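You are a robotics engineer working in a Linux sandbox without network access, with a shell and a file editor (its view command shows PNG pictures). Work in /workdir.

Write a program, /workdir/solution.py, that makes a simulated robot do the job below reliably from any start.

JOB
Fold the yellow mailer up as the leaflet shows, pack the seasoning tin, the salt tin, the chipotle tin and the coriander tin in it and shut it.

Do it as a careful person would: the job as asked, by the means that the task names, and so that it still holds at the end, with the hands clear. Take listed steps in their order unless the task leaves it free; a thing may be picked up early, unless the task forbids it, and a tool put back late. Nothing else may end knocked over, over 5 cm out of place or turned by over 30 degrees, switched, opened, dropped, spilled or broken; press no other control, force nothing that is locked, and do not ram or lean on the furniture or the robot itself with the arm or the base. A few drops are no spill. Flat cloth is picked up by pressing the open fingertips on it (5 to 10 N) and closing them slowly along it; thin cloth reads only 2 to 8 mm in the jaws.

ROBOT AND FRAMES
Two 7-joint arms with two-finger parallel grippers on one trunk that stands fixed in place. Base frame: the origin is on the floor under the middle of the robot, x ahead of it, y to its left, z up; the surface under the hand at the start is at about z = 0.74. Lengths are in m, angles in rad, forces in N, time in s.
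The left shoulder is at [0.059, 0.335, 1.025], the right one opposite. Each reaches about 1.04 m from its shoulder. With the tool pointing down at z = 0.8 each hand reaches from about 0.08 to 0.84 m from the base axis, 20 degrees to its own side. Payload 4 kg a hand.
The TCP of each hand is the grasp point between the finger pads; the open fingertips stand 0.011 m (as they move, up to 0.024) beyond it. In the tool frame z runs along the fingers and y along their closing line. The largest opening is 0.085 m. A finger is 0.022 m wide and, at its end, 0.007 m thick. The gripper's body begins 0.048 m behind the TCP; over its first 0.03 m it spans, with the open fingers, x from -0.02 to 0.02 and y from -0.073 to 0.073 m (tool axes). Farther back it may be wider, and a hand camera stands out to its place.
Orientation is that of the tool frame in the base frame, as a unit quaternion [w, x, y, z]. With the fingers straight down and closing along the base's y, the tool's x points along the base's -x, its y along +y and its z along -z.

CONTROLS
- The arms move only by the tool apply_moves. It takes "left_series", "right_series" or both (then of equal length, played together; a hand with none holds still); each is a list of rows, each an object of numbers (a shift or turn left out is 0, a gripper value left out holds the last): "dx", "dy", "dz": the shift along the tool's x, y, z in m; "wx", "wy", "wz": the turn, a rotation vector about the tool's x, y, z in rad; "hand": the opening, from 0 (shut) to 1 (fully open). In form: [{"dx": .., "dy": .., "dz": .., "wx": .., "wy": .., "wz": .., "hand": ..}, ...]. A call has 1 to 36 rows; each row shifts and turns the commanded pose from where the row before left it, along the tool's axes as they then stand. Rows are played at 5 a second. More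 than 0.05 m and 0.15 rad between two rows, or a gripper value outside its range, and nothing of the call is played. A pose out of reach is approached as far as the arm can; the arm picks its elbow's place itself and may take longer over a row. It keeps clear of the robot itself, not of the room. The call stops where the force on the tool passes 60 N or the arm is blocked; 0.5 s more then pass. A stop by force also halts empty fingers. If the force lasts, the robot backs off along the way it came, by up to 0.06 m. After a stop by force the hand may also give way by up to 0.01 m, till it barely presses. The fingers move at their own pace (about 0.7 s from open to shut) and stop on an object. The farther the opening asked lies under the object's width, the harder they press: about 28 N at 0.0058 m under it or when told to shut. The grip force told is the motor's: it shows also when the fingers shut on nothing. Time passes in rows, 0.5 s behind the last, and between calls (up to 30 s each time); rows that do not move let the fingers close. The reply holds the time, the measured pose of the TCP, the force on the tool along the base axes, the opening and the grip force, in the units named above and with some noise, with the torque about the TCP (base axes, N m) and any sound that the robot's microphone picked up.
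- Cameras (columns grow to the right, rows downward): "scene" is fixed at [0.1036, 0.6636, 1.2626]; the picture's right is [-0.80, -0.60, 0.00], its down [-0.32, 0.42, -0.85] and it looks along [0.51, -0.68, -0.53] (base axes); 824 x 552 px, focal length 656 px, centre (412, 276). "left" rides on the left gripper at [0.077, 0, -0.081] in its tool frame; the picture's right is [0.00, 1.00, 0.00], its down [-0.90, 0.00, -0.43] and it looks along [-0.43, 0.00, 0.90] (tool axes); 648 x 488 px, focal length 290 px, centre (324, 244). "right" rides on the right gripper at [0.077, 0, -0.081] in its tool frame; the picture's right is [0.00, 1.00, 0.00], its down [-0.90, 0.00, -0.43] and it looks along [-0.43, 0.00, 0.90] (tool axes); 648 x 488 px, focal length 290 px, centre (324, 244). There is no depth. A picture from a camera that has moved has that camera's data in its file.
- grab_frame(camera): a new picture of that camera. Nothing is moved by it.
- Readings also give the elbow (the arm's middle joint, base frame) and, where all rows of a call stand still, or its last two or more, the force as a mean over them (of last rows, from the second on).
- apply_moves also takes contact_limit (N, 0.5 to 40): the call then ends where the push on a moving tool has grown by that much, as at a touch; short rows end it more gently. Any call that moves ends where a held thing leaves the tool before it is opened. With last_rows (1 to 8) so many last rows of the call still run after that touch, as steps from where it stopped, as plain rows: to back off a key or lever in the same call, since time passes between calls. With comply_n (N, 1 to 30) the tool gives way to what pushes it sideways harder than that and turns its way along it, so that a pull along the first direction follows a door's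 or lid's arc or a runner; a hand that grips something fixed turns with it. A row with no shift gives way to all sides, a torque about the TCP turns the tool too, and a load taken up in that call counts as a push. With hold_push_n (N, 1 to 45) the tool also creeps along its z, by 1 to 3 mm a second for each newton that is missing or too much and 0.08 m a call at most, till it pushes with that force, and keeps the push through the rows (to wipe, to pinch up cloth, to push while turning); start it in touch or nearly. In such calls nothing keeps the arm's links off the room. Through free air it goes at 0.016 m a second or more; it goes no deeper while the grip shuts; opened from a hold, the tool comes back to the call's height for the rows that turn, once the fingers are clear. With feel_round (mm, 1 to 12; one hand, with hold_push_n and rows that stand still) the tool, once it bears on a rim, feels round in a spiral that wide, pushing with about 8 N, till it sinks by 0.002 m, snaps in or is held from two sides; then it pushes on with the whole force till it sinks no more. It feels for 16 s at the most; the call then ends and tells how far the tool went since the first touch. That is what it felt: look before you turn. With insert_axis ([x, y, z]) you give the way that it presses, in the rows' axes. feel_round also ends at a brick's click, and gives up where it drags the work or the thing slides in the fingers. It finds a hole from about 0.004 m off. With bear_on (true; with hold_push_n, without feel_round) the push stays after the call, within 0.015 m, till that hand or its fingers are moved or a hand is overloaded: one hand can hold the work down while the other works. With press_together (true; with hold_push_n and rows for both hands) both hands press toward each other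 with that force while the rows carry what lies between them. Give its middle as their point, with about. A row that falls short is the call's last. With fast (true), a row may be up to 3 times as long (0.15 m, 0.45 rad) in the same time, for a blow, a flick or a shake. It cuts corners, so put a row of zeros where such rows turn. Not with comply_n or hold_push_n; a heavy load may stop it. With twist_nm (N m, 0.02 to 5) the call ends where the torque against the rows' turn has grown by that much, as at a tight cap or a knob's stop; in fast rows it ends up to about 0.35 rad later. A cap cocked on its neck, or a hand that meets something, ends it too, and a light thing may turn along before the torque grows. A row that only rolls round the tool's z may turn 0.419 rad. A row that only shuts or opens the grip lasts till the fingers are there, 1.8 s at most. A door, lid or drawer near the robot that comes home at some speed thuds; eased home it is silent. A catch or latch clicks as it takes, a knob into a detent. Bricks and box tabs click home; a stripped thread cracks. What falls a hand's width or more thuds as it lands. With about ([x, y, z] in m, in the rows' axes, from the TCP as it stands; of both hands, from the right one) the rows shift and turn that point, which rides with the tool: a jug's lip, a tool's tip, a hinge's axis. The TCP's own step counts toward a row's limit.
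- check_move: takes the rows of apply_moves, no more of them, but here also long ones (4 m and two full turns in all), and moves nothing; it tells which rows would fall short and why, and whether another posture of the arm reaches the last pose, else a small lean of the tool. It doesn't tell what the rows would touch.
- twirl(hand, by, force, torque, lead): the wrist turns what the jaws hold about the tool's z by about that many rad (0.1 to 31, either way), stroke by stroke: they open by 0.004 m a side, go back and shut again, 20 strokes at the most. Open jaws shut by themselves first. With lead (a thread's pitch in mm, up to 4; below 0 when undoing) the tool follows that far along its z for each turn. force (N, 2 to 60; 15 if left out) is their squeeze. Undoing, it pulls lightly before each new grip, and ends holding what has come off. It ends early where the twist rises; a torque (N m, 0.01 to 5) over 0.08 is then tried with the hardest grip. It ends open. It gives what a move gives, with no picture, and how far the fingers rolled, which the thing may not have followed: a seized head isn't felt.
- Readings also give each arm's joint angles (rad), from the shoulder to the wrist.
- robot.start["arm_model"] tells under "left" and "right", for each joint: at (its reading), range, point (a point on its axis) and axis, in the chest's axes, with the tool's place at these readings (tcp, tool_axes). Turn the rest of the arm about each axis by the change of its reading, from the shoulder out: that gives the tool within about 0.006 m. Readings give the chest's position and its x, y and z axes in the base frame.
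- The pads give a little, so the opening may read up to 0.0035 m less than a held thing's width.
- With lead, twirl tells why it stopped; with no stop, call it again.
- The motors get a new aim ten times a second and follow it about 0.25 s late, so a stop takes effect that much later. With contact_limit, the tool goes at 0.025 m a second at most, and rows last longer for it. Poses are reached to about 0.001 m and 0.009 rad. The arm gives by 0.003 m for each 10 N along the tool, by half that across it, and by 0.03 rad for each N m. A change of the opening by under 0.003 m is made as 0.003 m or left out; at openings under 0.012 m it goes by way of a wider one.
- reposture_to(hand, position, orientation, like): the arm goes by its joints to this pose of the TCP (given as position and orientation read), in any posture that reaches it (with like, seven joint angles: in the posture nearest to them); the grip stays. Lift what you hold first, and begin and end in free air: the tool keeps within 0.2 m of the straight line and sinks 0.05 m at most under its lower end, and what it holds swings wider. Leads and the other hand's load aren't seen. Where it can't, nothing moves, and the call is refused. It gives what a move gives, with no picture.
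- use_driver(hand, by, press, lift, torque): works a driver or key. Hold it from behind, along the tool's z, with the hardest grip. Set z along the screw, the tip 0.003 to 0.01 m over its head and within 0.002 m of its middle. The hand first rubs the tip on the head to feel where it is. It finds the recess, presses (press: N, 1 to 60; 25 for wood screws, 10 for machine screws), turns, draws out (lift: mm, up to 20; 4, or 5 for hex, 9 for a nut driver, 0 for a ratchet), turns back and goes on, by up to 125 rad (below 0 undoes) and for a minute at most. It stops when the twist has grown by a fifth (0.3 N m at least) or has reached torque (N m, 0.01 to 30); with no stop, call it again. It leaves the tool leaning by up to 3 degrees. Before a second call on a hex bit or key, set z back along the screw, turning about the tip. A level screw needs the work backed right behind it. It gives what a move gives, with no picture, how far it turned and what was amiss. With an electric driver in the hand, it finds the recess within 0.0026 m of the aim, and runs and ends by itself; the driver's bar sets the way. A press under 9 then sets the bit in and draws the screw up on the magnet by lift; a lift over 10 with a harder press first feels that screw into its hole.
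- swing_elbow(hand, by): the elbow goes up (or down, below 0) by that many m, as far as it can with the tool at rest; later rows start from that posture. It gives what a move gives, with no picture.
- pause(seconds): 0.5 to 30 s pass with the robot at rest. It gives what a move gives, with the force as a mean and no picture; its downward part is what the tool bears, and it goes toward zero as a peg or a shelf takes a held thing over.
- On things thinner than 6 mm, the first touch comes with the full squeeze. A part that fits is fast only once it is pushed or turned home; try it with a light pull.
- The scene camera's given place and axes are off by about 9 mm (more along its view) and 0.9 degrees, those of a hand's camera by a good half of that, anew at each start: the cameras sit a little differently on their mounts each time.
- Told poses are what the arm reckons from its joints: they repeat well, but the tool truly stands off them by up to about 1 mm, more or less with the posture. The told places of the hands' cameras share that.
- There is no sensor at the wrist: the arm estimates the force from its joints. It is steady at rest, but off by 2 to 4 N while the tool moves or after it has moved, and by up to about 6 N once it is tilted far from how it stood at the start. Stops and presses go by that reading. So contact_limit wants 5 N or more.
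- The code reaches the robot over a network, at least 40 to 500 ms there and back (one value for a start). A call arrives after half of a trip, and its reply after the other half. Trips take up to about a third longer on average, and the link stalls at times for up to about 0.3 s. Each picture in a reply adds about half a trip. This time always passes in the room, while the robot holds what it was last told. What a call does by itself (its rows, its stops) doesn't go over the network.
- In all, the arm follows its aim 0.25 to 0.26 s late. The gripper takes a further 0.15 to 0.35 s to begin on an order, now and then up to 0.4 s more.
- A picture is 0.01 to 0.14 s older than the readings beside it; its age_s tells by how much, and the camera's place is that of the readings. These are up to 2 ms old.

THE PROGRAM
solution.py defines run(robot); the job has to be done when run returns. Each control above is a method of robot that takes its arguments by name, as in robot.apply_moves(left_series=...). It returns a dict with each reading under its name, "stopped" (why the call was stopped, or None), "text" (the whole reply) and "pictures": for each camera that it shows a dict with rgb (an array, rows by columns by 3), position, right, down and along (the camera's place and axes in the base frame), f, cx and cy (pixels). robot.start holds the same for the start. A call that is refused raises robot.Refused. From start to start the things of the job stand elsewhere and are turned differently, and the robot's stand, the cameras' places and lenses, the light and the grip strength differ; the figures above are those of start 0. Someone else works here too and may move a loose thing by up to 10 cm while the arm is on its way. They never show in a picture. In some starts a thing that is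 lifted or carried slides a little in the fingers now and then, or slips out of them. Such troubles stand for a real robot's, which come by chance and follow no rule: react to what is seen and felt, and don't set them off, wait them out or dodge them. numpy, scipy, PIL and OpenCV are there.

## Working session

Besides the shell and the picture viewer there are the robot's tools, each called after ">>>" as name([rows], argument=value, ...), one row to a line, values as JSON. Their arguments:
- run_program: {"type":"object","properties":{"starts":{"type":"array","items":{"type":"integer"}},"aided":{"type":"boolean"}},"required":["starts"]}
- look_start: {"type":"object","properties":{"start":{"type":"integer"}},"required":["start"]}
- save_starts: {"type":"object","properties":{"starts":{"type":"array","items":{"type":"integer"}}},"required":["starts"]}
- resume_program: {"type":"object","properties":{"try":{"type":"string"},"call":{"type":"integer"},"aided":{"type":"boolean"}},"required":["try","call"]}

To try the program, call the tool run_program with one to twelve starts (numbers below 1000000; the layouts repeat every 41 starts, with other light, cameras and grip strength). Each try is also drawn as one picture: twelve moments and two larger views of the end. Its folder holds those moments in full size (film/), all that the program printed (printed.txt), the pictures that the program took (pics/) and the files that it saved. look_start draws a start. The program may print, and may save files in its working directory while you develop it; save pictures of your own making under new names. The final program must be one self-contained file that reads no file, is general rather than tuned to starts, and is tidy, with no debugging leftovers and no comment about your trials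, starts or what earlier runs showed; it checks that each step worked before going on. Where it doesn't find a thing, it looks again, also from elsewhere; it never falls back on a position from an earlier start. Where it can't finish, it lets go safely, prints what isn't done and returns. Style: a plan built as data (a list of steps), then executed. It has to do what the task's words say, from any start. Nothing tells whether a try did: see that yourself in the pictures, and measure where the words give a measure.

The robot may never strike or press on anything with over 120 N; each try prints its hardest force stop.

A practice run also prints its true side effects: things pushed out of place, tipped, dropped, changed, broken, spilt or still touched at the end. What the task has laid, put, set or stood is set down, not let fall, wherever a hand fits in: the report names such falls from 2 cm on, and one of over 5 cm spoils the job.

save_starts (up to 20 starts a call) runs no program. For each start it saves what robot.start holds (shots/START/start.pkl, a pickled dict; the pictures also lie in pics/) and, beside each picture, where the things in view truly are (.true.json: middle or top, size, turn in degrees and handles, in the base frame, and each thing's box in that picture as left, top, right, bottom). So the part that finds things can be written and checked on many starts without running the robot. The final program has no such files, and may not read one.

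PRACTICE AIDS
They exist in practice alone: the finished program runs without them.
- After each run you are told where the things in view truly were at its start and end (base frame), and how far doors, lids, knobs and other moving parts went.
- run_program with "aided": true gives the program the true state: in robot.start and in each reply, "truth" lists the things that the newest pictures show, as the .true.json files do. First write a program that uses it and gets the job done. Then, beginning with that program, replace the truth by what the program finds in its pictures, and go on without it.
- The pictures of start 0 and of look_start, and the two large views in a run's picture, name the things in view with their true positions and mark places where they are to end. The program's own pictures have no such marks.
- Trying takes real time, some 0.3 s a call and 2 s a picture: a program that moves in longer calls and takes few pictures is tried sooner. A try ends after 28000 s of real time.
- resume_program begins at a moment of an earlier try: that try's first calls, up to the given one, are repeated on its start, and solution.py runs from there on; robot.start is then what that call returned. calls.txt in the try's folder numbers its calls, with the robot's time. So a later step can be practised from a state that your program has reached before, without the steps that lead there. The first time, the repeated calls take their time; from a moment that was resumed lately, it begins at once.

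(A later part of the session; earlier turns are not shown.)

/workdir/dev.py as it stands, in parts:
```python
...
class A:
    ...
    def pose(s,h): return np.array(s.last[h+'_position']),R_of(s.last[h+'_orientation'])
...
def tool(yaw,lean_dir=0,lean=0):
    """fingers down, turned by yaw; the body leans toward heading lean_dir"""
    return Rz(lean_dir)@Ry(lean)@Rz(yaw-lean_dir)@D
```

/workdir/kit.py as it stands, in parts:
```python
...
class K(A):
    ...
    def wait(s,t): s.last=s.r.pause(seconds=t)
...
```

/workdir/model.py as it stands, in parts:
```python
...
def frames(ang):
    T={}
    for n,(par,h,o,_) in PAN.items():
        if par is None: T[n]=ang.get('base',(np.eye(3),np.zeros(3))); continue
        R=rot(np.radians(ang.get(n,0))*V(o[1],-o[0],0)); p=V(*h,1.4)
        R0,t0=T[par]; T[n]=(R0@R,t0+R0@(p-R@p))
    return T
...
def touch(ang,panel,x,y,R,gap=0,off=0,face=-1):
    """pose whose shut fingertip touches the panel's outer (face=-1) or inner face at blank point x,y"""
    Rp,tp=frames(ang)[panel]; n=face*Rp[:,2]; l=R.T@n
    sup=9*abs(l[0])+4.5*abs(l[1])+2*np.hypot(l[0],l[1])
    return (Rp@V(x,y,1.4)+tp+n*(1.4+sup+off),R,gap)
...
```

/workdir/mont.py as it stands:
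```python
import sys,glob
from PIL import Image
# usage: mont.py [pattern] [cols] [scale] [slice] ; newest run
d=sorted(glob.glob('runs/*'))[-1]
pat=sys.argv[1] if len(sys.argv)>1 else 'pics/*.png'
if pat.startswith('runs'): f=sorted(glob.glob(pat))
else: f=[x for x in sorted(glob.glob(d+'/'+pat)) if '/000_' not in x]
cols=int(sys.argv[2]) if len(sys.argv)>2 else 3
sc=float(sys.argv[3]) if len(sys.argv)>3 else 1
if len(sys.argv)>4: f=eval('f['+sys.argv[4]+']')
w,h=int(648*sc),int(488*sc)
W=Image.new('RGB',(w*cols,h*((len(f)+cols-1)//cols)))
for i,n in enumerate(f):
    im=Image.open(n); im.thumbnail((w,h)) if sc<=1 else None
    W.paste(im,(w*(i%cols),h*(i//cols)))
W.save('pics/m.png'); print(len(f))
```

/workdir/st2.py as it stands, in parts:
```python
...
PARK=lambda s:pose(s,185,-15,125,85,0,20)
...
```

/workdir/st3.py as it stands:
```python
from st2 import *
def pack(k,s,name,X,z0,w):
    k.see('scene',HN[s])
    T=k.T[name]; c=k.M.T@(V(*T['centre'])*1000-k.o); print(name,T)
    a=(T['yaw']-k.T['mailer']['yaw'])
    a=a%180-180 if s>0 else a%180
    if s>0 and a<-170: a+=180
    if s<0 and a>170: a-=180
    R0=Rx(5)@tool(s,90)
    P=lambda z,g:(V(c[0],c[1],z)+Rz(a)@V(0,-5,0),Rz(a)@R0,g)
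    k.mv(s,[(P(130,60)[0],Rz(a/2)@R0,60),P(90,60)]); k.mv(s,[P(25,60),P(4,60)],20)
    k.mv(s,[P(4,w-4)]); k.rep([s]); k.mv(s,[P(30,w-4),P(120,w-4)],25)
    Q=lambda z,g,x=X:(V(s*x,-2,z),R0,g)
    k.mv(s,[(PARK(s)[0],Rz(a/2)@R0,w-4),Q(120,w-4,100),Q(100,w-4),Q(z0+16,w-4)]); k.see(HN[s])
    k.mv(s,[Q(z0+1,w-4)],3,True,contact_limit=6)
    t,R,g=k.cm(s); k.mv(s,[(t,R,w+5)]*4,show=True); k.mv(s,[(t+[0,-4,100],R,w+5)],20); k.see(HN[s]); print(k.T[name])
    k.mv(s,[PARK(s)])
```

```bash
cd /workdir && ./L 250 | sed 's/bear.*front=/front=/; s/innerL.*//; s/.size.*yaw/ yaw/; s/.foot.*//'; python3 mont.py 'pics/*.png' 3 0.8 '-6:'
```

```text
/workdir/runs/041_start0
  [] [0.45, 0.009, 0.742] -90.0  front=89 
  [] [0.45, 0.008, 0.741] -90.0  front=89 
  [] [0.45, 0.008, 0.741] -90.0  front=89 
seasoning tin {'name': 'seasoning tin', 'centre': [0.431, 0.333, 0.749],  yaw': -157.0, 'tilt': 0, 
t=561  l (-320.5,-17.4,2.9) e(-0.2,-0.5,-1.5) F(2.4,1.1,3.6) g33.6 
  [] [0.45, 0.008, 0.741] -90.0  back=89 front=89 
t=571  l (-24.9,-2.0,5.8) e(0.0,0.0,0.0) F(2.5,1.4,3.5) g33.6 ["stopped in row 5 (left hand): the force on the tool changed by as much as was asked; the commanded pose now lies on the row's line, as far along as the tool got"]
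t=573  l (-25.0,-1.8,5.6) e(-0.1,0.1,0.1) F(1.7,0.5,1.8) g38.9 
  [] [0.45, 0.008, 0.741] -90.0  back=89 front=89 
{'name': 'seasoning tin', 'centre': [0.453, 0.033, 0.752],  yaw': 90.0, 'tilt': 0, 
  [] [0.45, 0.008, 0.741] -90.0  back=89 front=89 
chipotle tin {'name': 'chipotle tin', 'centre': [0.502, -0.334, 0.749],  yaw': -171.0, 'tilt': 0, 
t=587  r (336.7,50.9,4.6) e(-0.3,-0.3,0.2) F(0.1,1.0,-0.5) g33.6 
  [] [0.45, 0.008, 0.741] -90.0  back=89 front=89 
t=597  r (23.9,-2.4,7.5) e(0.0,0.0,0.0) F(-0.1,0.3,0.2) g33.6 ["stopped in row 5 (right hand): the force on the tool changed by as much as was asked; the commanded pose now lies on the row's line, as far along as the tool got"]
t=599  r (24.4,-1.9,7.1) e(0.5,0.5,-0.1) F(-0.3,0.6,-0.7) g38.9 
  [] [0.45, 0.008, 0.741] -90.0  back=89 front=89 
{'name': 'chipotle tin', 'centre': [0.453, -0.016, 0.752],  yaw': -90.0, 'tilt': 0, 
  [] [0.45, 0.008, 0.741] -90.0  back=89 front=89 
salt tin {'name': 'salt tin', 'centre': [0.565, 0.308, 0.749],  yaw': 136.0, 'tilt': 0, 
t=612  l (-295.7,113.0,4.9) e(0.6,1.4,0.6) F(2.9,1.2,3.7) g31.5 
  [] [0.45, 0.008, 0.741] -90.0  back=89 front=89 
t=621  l (-24.4,-2.1,26.0) e(0.0,0.0,0.0) F(0.6,-0.2,3.4) g31.5 ["stopped in row 5 (left hand): the force on the tool changed by as much as was asked; the commanded pose now lies on the row's line, as far along as the tool got"]
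t=623  l (-24.2,-2.1,25.4) e(0.2,0.0,-0.3) F(1.6,-0.2,3.1) g36.8 
  [] [0.45, 0.008, 0.741] -90.0  back=89 front=89 
{'name': 'salt tin', 'centre': [0.453, 0.032, 0.77],  yaw': 90.0, 'tilt': 0, 
  [] [0.45, 0.008, 0.741] -90.0  back=89 front=89 
coriander tin {'name': 'coriander tin', 'centre': [0.654, -0.383, 0.749],  yaw': -150.0, 'tilt': 0, 
t=636  r (386.2,203.3,3.6) e(-0.5,1.8,-0.7) F(-0.5,0.9,-0.8) g31.5 
  [] [0.45, 0.008, 0.741] -90.0  back=89 front=89 
t=647  r (25.6,-1.3,24.6) e(0.0,0.0,0.0) F(0.7,0.2,-0.2) g31.5 ["stopped in row 5 (right hand): the force on the tool changed by as much as was asked; the commanded pose now lies on the row's line, as far along as the tool got"]
t=649  r (26.2,-2.1,24.1) e(0.6,-0.8,-0.2) F(0.4,0.5,-1.3) g36.8 
  [] [0.45, 0.008, 0.741] -90.0  back=89 front=89 
{'name': 'coriander tin', 'centre': [0.453, -0.018, 0.77],  yaw': -90.0, 'tilt': 0, 
  [] [0.45, 0.008, 0.741] -90.0  back=89 front=89 
6
```

View /workdir/pics/m.png

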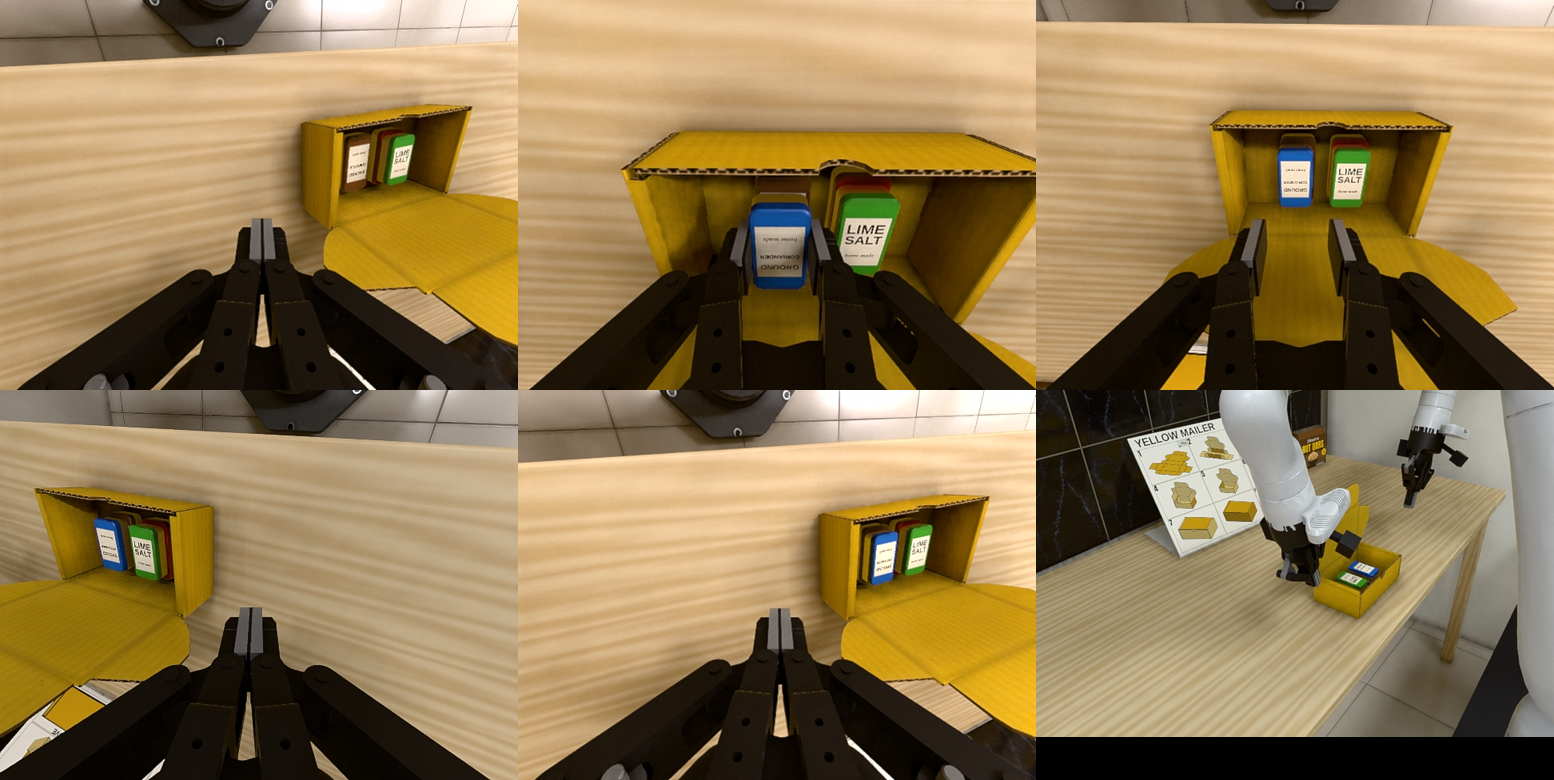

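```bash
cd /workdir
cat >> st3.py <<'E'
def lidposes(a):
    Rl,tl=frames(a)['lid']; at=lambda x,y:Rl@V(x,y,1.4)+tl
    grip=lambda s,x,g:(at(s*x,165),tool(s,0,0,75),g)
    FL=lambda t:touch(dict(a,flap=t),'flap',5,208.9+40,tool(1,85,-90,np.interp(t,[0,90,150],[-10,8,8])))
    top=lambda s,dz:(at(-s*5,208.9)+[0,0,dz],tool(s,85,0,15),0)
    def W(s,t):
        n=SN[s]; return touch(dict(a,**{'wing'+n:t}),'wing'+n,s*112,151,tool(s,85,np.interp(t,[0,90,170],[10,0,-4]),72))
    return grip,FL,top,W
def lid(k,ftop=176,wtop=166):
    a=dict(back=k.ang['back'],lid=k.ang.get('lid',0)); grip,FL,top,W=lidposes(a)
    p=grip(-1,62,30); k.mv(-1,[pose(-1,220,0,150,45,0,45,30),(p[0]-p[1][:,2]*95,p[1],30)]); k.mv(-1,[p],15); k.mv(-1,[grip(-1,62,0)],show=True)
    p=FL(-25); k.mv(1,[pose(1,170,0,240,85,0,10),(V(40,p[0][1],240),p[1],0),p])
    k.mv(1,[FL(t) for t in np.linspace(0,ftop,13)],8,True); k.wait(7); k.see('left','right',msg='flap over')
    k.mv(1,[FL(t) for t in np.linspace(ftop,90,7)],10); k.up(1,45); k.see('right','left',msg='flap set')
    k.mv(1,[top(1,25),top(1,8)]); k.mv(1,[top(1,-8)],4,True)
    k.mv(-1,[grip(-1,62,30)]*4); k.out(-1,100)
    wing(k,-1,W,wtop)
    k.up(1,50); k.mv2({1:[pose(1,200,20,190,85,0,40)],-1:[pose(-1,150,20,210,85,0,30)]})
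    k.mv(-1,[top(-1,40),top(-1,8)]); k.mv(-1,[top(-1,-8)],4,True)
    wing(k,1,W,wtop)
    k.up(-1,50); k.mv2({s:[pose(s,185,-15,200,85,0,20)] for s in (1,-1)}); k.see('left','right','scene',msg='bent')
def wing(k,s,W,wtop):
    p=W(s,-25); k.mv(s,[(p[0]-p[1][:,2]*80,p[1],0),p])
    k.mv(s,[W(s,t) for t in np.linspace(0,wtop,13)],8,True); k.wait(7); k.see(HN[s],HN[-s],msg='wing over')
    k.mv(s,[W(s,t) for t in np.linspace(wtop,80,7)],10); k.out(s,70); k.see(HN[s],HN[-s],msg='wing set')
E
cat > t1.py <<'E'
from st3 import *
a=dict(back=89,front=89,lid=1)
for n in 'LR': a.update({'bear'+n:90,'fear'+n:90,'outer'+n:90,'top'+n:85,'inner'+n:95})
grip,FL,top,W=lidposes(a)
chk([(dict(a,flap=t),{-1:grip(-1,62,3),1:FL(t)}) for t in np.linspace(0,176,13)],'flap',cx=450,ok=('R.tip/flap','L.tip','L.fing'))
a['flap']=107
chk([(dict(a,wingL=t),{-1:W(-1,t),1:top(1,2)}) for t in np.linspace(0,166,13)],'wing',cx=450,ok=('L.tip/wingL',))
E
python3 t1.py; rm -f log.txt; tail -1 runs/041_start0/calls.txt
```

```text
flap L.link/wingL=0@0 R.fing/flap=1@0 R.tip/lid=2@12 R.fing/lid=3@12
wing L.fing/wingL=1@0 R.tip/lid=0@0 R.tip/flap=0@0 R.fing/flap=5@0
366 656.2 s grab_frame
```

```bash
cd /workdir && cat > solution.py <<'E'
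import sys; sys.path.insert(0,'/workdir')
from st3 import *
def run(robot):
    k=K(robot); k.see('right','scene'); k.ang.update(back=89,lid=1)
    lid(k)
E
```

```text
(no output)
```

>>> resume_program(try="runs/041_start0", call=366, aided=true)

```text
start 0: the program ran to its end; ended at 755 s after 45 calls; force stops 0; side effects: none; picture: runs/042_start0/film.png
truly, at the start (base frame, m): yellow mailer middle [0.487, 0.023, 0.741], turned -69.0 degrees; seasoning tin middle [0.431, 0.333, 0.749], turned -157.0 degrees; yellow mailer inside top [0.491, 0.025, 0.743], turned -69.0 degrees; salt tin middle [0.565, 0.308, 0.749], turned 136.0 degrees; chipotle tin middle [0.502, -0.334, 0.749], turned -171.0 degrees; coriander tin middle [0.654, -0.383, 0.749], turned -150.0 degrees; yellow mailer right inner wall middle [0.552, -0.146, 0.741], turned to -0.0 degrees (shut 90.0, open 0.0); yellow mailer right wall top middle [0.54, -0.117, 0.741], turned to -0.0 degrees (shut 90.0, open 0.0); yellow mailer right front ear middle [0.451, -0.105, 0.741], turned to -0.0 degrees (shut 90.0, open 0.0); yellow mailer right outer wall middle [0.529, -0.086, 0.741], turned to -0.0 degrees (shut 90.0, open 0.0); yellow mailer right back ear middle [0.599, -0.049, 0.741], turned to 0.0 degrees (shut 90.0, open 0.0); yellow mailer left back ear middle [0.523, 0.152, 0.741], turned to 0.0 degrees (shut 90.0, open 0.0); yellow mailer left wall top middle [0.434, 0.163, 0.741], turned to -0.0 degrees (shut 90.0, open 0.0); yellow mailer left outer wall middle [0.445, 0.133, 0.741], turned to -0.0 degrees (shut 90.0, open 0.0); yellow mailer left inner wall middle [0.423, 0.193, 0.741], turned to -0.0 degrees (shut 90.0, open 0.0); yellow mailer left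 lid wing middle [0.601, 0.172, 0.741], turned to 0.0 degrees (shut 90.0, open 0.0)
truly, at the end (base frame, m): yellow mailer middle [0.452, 0.008, 0.741], turned -90.0 degrees; seasoning tin middle [0.455, 0.034, 0.752], turned 91.0 degrees; yellow mailer inside top [0.456, 0.008, 0.743], turned -90.0 degrees; salt tin middle [0.454, 0.032, 0.77], turned 90.0 degrees; chipotle tin middle [0.455, -0.016, 0.752], turned -89.0 degrees; coriander tin middle [0.455, -0.018, 0.77], turned -89.0 degrees; yellow mailer left lid wing middle [0.481, 0.083, 0.849], turned to 98.4 degrees (shut 90.0, open 0.0); yellow mailer right lid wing middle [0.482, -0.066, 0.849], turned to 97.0 degrees (shut 90.0, open 0.0); yellow mailer left wall top middle [0.451, 0.094, 0.8], turned to 83.4 degrees (shut 90.0, open 0.0); yellow mailer right wall top middle [0.452, -0.077, 0.8], turned to 80.1 degrees (shut 90.0, open 0.0); yellow mailer tuck flap middle [0.477, 0.009, 0.897], turned to 93.5 degrees (shut 90.0, open 0.0); yellow mailer left outer wall middle [0.451, 0.097, 0.771], turned to 89.5 degrees (shut 90.0, open 0.0); yellow mailer right outer wall middle [0.452, -0.08, 0.771], turned to 89.6 degrees (shut 90.0, open 0.0); yellow mailer right inner wall middle [0.452, -0.073, 0.772], turned to 99.1 degrees (shut 90.0, open 0.0); yellow mailer left inner wall middle [0.451, 0.09, 0.772], turned to 95.8 degrees (shut 90.0, open 0.0); yellow mailer right back ear middle [0.481, -0.077, 0.769], turned to 89.4 degrees (shut 90.0, open 0.0)
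truly, parts that move: yellow mailer right inner wall turns from 90 (shut) to 0 (open) degrees: -0 at the start, -0 to 100.1 on the way, 99.1 at the end; yellow mailer right wall top turns from 90 (shut) to 0 (open) degrees: -0 at the start, -0 to 80.3 on the way, 80.1 at the end; yellow mailer right front ear turns from 90 (shut) to 0 (open) degrees: -0 at the start, -0 to 89.5 on the way, 89.4 at the end; yellow mailer right outer wall turns from 90 (shut) to 0 (open) degrees: -0 at the start, -0 to 89.7 on the way, 89.6 at the end; yellow mailer right back ear turns from 90 (shut) to 0 (open) degrees: 0 at the start, 0 to 89.5 on the way, 89.4 at the end; yellow mailer left back ear turns from 90 (shut) to 0 (open) degrees: 0 at the start, 0 to 89.4 on the way, 89.4 at the end; yellow mailer left wall top turns from 90 (shut) to 0 (open) degrees: -0 at the start, -0 to 83.4 on the way, 83.4 at the end; yellow mailer left outer wall turns from 90 (shut) to 0 (open) degrees: -0 at the start, -0 to 89.5 on the way, 89.5 at the end
```

```bash
cd /workdir && ./L 280 | sed -E 's/(bear|fear|inner|outer|top)[LR]=[-0-9]+ ?//g'; python3 mont.py 'pics/*.png' 3 0.7 '-9:'
```

```text
/workdir/runs/042_start0
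  [] [0.45, 0.008, 0.741] -90.0  
t=666  l (-61.6,53.0,114.9) e(0.3,0.6,-0.1) F(0.3,-0.4,1.1) g2.8 
t=674  r (2.9,31.7,125.9) e(-1.9,-5.4,6.1) F(1.2,-8.2,10.5) g0.0 
  [flap over] [0.454, 0.008, 0.743] -88.0 2 back=90 flap=155 lid=3 wingL=-2
  [flap set] [0.452, 0.008, 0.742] -89.0  back=90 flap=93 front=89 
t=692  r (-5.5,52.6,159.7) e(-0.2,0.1,8.7) F(2.8,-3.3,13.3) g0.0 
t=705  l (-45.8,31.4,101.3) e(0.6,-0.5,0.3) F(-1.0,-4.2,1.5) g0.0 
  [wing over] [0.452, 0.009, 0.742] -90.0  back=90 flap=96 front=89 wingL=165
  [wing set] [0.452, 0.009, 0.742] -90.0  back=90 flap=96 front=89 wingL=98
t=727  l (5.6,54.5,159.8) e(0.5,1.9,8.9) F(-1.2,-0.5,16.5) g0.0 
t=734  r (45.4,30.3,100.6) e(-1.0,-1.6,-0.4) F(3.6,-1.5,-1.6) g0.0 
  [wing over] [0.452, 0.008, 0.742] -90.0  back=90 flap=95 front=90 wingL=98 wingR=163
  [wing set] [0.452, 0.008, 0.741] -90.0  back=90 flap=95 front=90 wingL=98 wingR=97
  [bent] [0.452, 0.008, 0.741] -90.0  back=90 flap=94 front=90 wingL=98 wingR=97
9
```

View /workdir/pics/m.png

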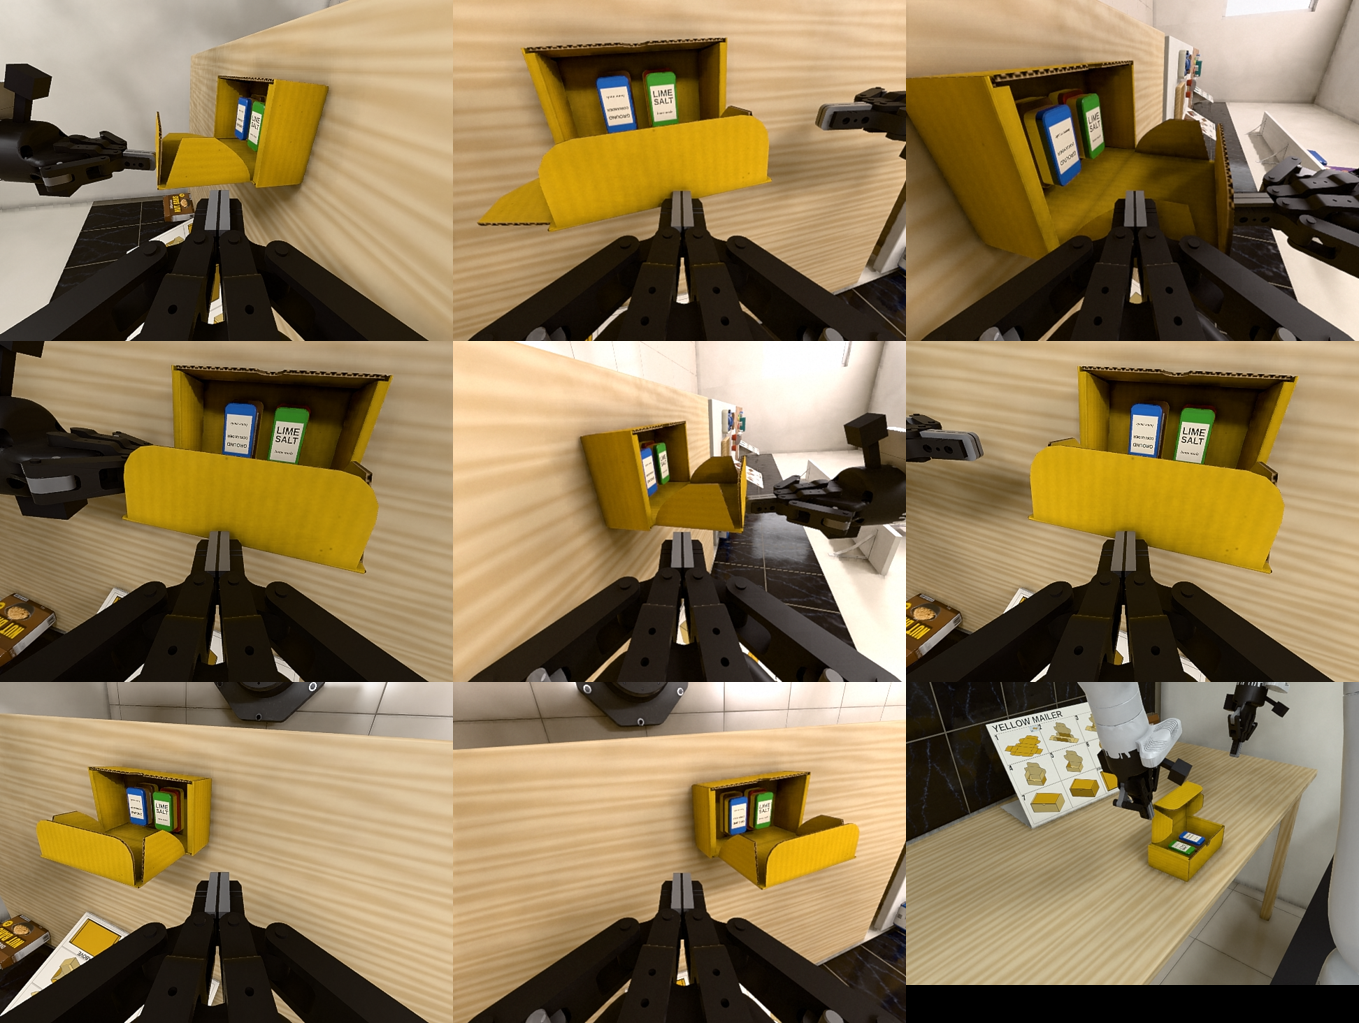

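```bash
cd /workdir
cat >> st3.py <<'E'
def straddle(th,ph,drop,x=25):
    H=V(51.4,59.2); d=lambda a:V(-np.sin(np.radians(a)),np.cos(np.radians(a))); n=lambda a:V(np.cos(np.radians(a)),np.sin(np.radians(a)))
    F=H+99.7*d(th); z=F[1]-drop
    on=lambda P,a:(P+1.4*n(a)+d(a)*(z-P[1]-1.4*n(a)[1])/d(a)[1])[0]
    y1=on(H,th); y0=on(F,th+ph) if ph else y1-80
    return pose(1,x,(y0+y1)/2,z,0,0,0,y1-y0)
def shut(k):
    k.mv(-1,[pose(-1,150,10,130,85,0,30),pose(-1,89,10,72,85,0,30)]); k.mv(-1,[pose(-1,88,10,55,85,0,30)],4,True)
    t,R,g=straddle(0,0,24); t=t+[0,10,0]
    k.mv(1,[pose(1,150,10,220,45,0,5,80),(t+[0,0,60],R,g),(t,R,g)])
    k.mv(1,[straddle(th,0,24) for th in (0,10,20,30,40)],8,True); k.see('right','left',msg='40')
    for a in ((50,100,26),(56,117,26),(62,117,26),(68,111,22),(75,103,15)):
        k.mv(1,[straddle(*a)]*2,6,True,ramp=True); k.see('right','left',msg=str(a))
    k.mv(1,[pose(1,25,-20,64,0,0,0,70)],5,True); k.see('right','left',msg='down')
    k.up(1,60); k.see('right','left',msg='free')
    P=lambda z:pose(1,25,-35,z,85,0,0)
    k.mv(1,[P(120),P(85)])
    for z in (64,60,56,50): k.mv(1,[P(z)],4,True); k.see('right','left',msg=f'press{z}')
    k.wait(5); k.up(1,80); k.up(-1,60); k.mv2({s:[PARK(s)] for s in (1,-1)}); k.see('right','left','scene',msg='end')
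    k.wait(10); k.see('right',msg='later')
E
cat > solution.py <<'E'
import sys; sys.path.insert(0,'/workdir')
from st3 import *
def run(robot):
    k=K(robot); k.see('right','scene')
    shut(k)
E
tail -1 runs/042_start0/calls.txt
```

```text
411 754.4 s grab_frame
```

>>> resume_program(try="runs/042_start0", call=411, aided=true)

```text
start 0: the program ran to its end; ended at 833 s after 49 calls; force stops 2, the hardest at 74 N; side effects: none; picture: runs/043_start0/film.png
truly, at the start (base frame, m): yellow mailer middle [0.487, 0.023, 0.741], turned -69.0 degrees; seasoning tin middle [0.431, 0.333, 0.749], turned -157.0 degrees; yellow mailer inside top [0.491, 0.025, 0.743], turned -69.0 degrees; salt tin middle [0.565, 0.308, 0.749], turned 136.0 degrees; chipotle tin middle [0.502, -0.334, 0.749], turned -171.0 degrees; coriander tin middle [0.654, -0.383, 0.749], turned -150.0 degrees; yellow mailer right inner wall middle [0.552, -0.146, 0.741], turned to -0.0 degrees (shut 90.0, open 0.0); yellow mailer right wall top middle [0.54, -0.117, 0.741], turned to -0.0 degrees (shut 90.0, open 0.0); yellow mailer right front ear middle [0.451, -0.105, 0.741], turned to -0.0 degrees (shut 90.0, open 0.0); yellow mailer right outer wall middle [0.529, -0.086, 0.741], turned to -0.0 degrees (shut 90.0, open 0.0); yellow mailer right back ear middle [0.599, -0.049, 0.741], turned to 0.0 degrees (shut 90.0, open 0.0); yellow mailer left back ear middle [0.523, 0.152, 0.741], turned to 0.0 degrees (shut 90.0, open 0.0); yellow mailer left wall top middle [0.434, 0.163, 0.741], turned to -0.0 degrees (shut 90.0, open 0.0); yellow mailer left outer wall middle [0.445, 0.133, 0.741], turned to -0.0 degrees (shut 90.0, open 0.0); yellow mailer left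 inner wall middle [0.423, 0.193, 0.741], turned to -0.0 degrees (shut 90.0, open 0.0); yellow mailer left lid wing middle [0.601, 0.172, 0.741], turned to 0.0 degrees (shut 90.0, open 0.0)
truly, at the end (base frame, m): yellow mailer middle [0.381, -0.138, 0.741], turned 169.0 degrees; seasoning tin middle [0.44, -0.164, 0.752], turned -11.0 degrees; yellow mailer inside top [0.381, -0.142, 0.743], turned 169.0 degrees; salt tin middle [0.44, -0.168, 0.77], turned -11.0 degrees; chipotle tin middle [0.386, -0.154, 0.752], turned 169.0 degrees; coriander tin middle [0.412, -0.164, 0.759], turned 170.0 degrees; yellow mailer right lid wing middle [0.308, -0.126, 0.825], turned to 96.7 degrees (shut 90.0, open 0.0); yellow mailer left lid wing middle [0.454, -0.155, 0.825], turned to 98.4 degrees (shut 90.0, open 0.0); yellow mailer left wall top middle [0.465, -0.155, 0.8], turned to 83.0 degrees (shut 90.0, open 0.0); yellow mailer right wall top middle [0.298, -0.122, 0.8], turned to 80.1 degrees (shut 90.0, open 0.0); yellow mailer left outer wall middle [0.468, -0.155, 0.771], turned to 89.6 degrees (shut 90.0, open 0.0); yellow mailer right outer wall middle [0.294, -0.122, 0.771], turned to 89.6 degrees (shut 90.0, open 0.0); yellow mailer left inner wall middle [0.461, -0.154, 0.772], turned to 96.2 degrees (shut 90.0, open 0.0); yellow mailer right inner wall middle [0.301, -0.123, 0.772], turned to 99.0 degrees (shut 90.0, open 0.0); yellow mailer tuck flap middle [0.387, -0.107, 0.859], turned to 93.3 degrees (shut 90.0, open 0.0); yellow mailer lid middle [0.378, -0.156, 0.838], turned to 38.7 degrees (shut 90.0, open 0.0)
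truly, parts that move: yellow mailer right inner wall turns from 90 (shut) to 0 (open) degrees: -0 at the start, -0 to 99.1 on the way, 99 at the end; yellow mailer right wall top turns from 90 (shut) to 0 (open) degrees: -0 at the start, -0 to 80.1 on the way, 80.1 at the end; yellow mailer right front ear turns from 90 (shut) to 0 (open) degrees: -0 at the start, -0 to 89.4 on the way, 89.4 at the end; yellow mailer right outer wall turns from 90 (shut) to 0 (open) degrees: -0 at the start, -0 to 89.6 on the way, 89.6 at the end; yellow mailer right back ear turns from 90 (shut) to 0 (open) degrees: 0 at the start, 0 to 89.5 on the way, 89.4 at the end; yellow mailer left back ear turns from 90 (shut) to 0 (open) degrees: 0 at the start, 0 to 89.4 on the way, 89.4 at the end; yellow mailer left wall top turns from 90 (shut) to 0 (open) degrees: -0 at the start, -0 to 84.7 on the way, 83 at the end; yellow mailer left outer wall turns from 90 (shut) to 0 (open) degrees: -0 at the start, -0 to 90.4 on the way, 89.6 at the end
```

```bash
cd /workdir && ./L 280 | sed -E 's/(bear|fear|inner|outer|top)[LR]=[-0-9]+ ?//g'; python3 mont.py 'pics/*.png' 3 0.7 '[i for i in (3,9,13,15,17,21,26,27,28)][0]:' >/dev/null; ls runs/043_start0/pics/*.png | wc -l; python3 mont.py 'pics/*.png' 4 0.6 '4::2'
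```

```text
/workdir/runs/043_start0
  [] [0.452, 0.008, 0.741] -90.0  flap=94 wingL=98 wingR=97
t=761  l (-89.0,10.3,59.0) e(-1.2,0.2,3.9) F(0.8,-0.4,11.0) g0.0 
t=768  r (25.3,-31.2,111.5) e(0.3,-0.5,-0.2) F(0.3,0.7,-1.4) g80.5 
  [40] [0.414, 0.002, 0.741] -92.0  back=91 flap=93 lid=3 wingL=98 wingR=97
t=771  r (24.4,-15.8,100.7) e(-0.6,0.6,2.6) F(-0.1,3.3,4.3) g54.1 
  [(50, 100, 26)] [0.376, -0.001, 0.741] -92.0  back=91 flap=102 lid=3 wingL=98 wingR=97
t=775  r (23.2,-7.4,99.4) e(-1.7,5.0,8.9) F(-1.4,6.9,16.8) g54.5 
  [(56, 117, 26)] [0.347, -0.003, 0.741] -92.0  back=91 flap=102 front=90 lid=5 wingL=98 wingR=97
t=779  r (22.9,-6.1,88.7) e(-2.1,4.9,8.1) F(-2.2,5.2,15.9) g56.4 
  [(62, 117, 26)] [0.324, -0.004, 0.741] -91.0  back=91 flap=110 front=90 lid=10 wingL=98 wingR=97
t=783  r (22.4,-2.8,87.0) e(-2.5,9.0,11.4) F(0.2,8.3,25.1) g63.9 
  [(68, 111, 22)] [0.311, -0.005, 0.741] -91.0  back=91 flap=103 front=90 lid=17 wingL=98 wingR=97
t=787  r (21.4,-4.3,85.6) e(-3.5,9.7,13.8) F(0.0,10.2,31.0) g69.9 ['the right forearm leant on something, up to 6 N']
  [(75, 103, 15)] [0.308, -0.005, 0.74] -90.0 4 back=91 flap=99 front=90 lid=21 wingL=98 wingR=97
t=790  r (29.5,5.2,83.7) e(0.0,0.0,0.0) F(1.1,0.7,4.6) g70.4 ['the right forearm leant on something, up to 127 N', 'hardest press of base, trunk or arm so far: 125 N', "stopped in row 3 (right hand): the arm was blocked (forearm on the robot's body); the commanded pose is now the
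  [down] [0.311, -0.007, 0.74] -91.0 4 back=91 flap=105 front=90 lid=24 wingL=98 wingR=97
  (held thing stop)
  [free] [0.312, -0.009, 0.74] -91.0 6 back=91 flap=91 front=90 lid=10 wingL=98 wingR=97
  (held thing stop)
t=802  r (17.1,-40.2,79.2) e(-7.4,-5.2,11.9) F(-8.2,-14.4,25.0) g51.3 ['hardest press of base, trunk or arm so far: 125 N']
  [press64] [0.281, -0.068, 0.752] -9.0 53 back=82 flap=117 front=89 lid=67 wingL=98 wingR=97
t=808  r (16.6,-35.7,66.1) e(-7.6,-0.4,2.7) F(-12.8,1.2,8.2) g52.0 ['hardest press of base, trunk or arm so far: 125 N']
  [press60] [0.324, -0.121, 0.736] 68.0 45 back=88 flap=117 front=84 lid=61 wingL=98 wingR=97
t=813  r (-0.1,-0.9,80.3) e(0.0,0.0,0.0) F(-1.1,0.1,7.8) g52.0 ['hardest press of base, trunk or arm so far: 125 N', 'stopped in row 14 (right hand): the force on the tool passed its limit at 74 N (the readings are from after the stop); the commanded pose is now the measured one'
  [press56] [0.33, -0.152, 0.741] 108.0 11 back=91 flap=116 front=89 lid=61 wingL=99 wingR=97
  joints right [ 0.991  0.45   0.4    2.07   2.988 -0.654  2.592] [ 26. -38.  85.]
t=817  r (26.5,-38.3,85.4) e(0.0,0.0,0.0) F(0.6,0.5,5.1) g46.5 ['hardest press of base, trunk or arm so far: 125 N', 'stopped in row 10 (right hand): the force on the tool passed its limit at 62 N (the readings are from after the stop); the commanded pose is now the measured one'
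  [press50] [0.378, -0.141, 0.741] 163.0  back=91 flap=116 front=89 lid=60 wingL=99 wingR=97
  (held thing stop)
  joints right [ 1.086  0.297  0.503  1.962  3.053 -0.908  2.55 ] [ 26. -19. 163.]
['left hand out of reach, approached as far as the arm can: row 12 (row 12: joint 4 at its end (1 is at the shoulder); short by 0.017 m and 0.105 rad)', 'right hand out of reach, approached as far as the arm can: row 12 (row 12: joint 5, 7 at its end (1 is at the shoulder); short
27
12
```

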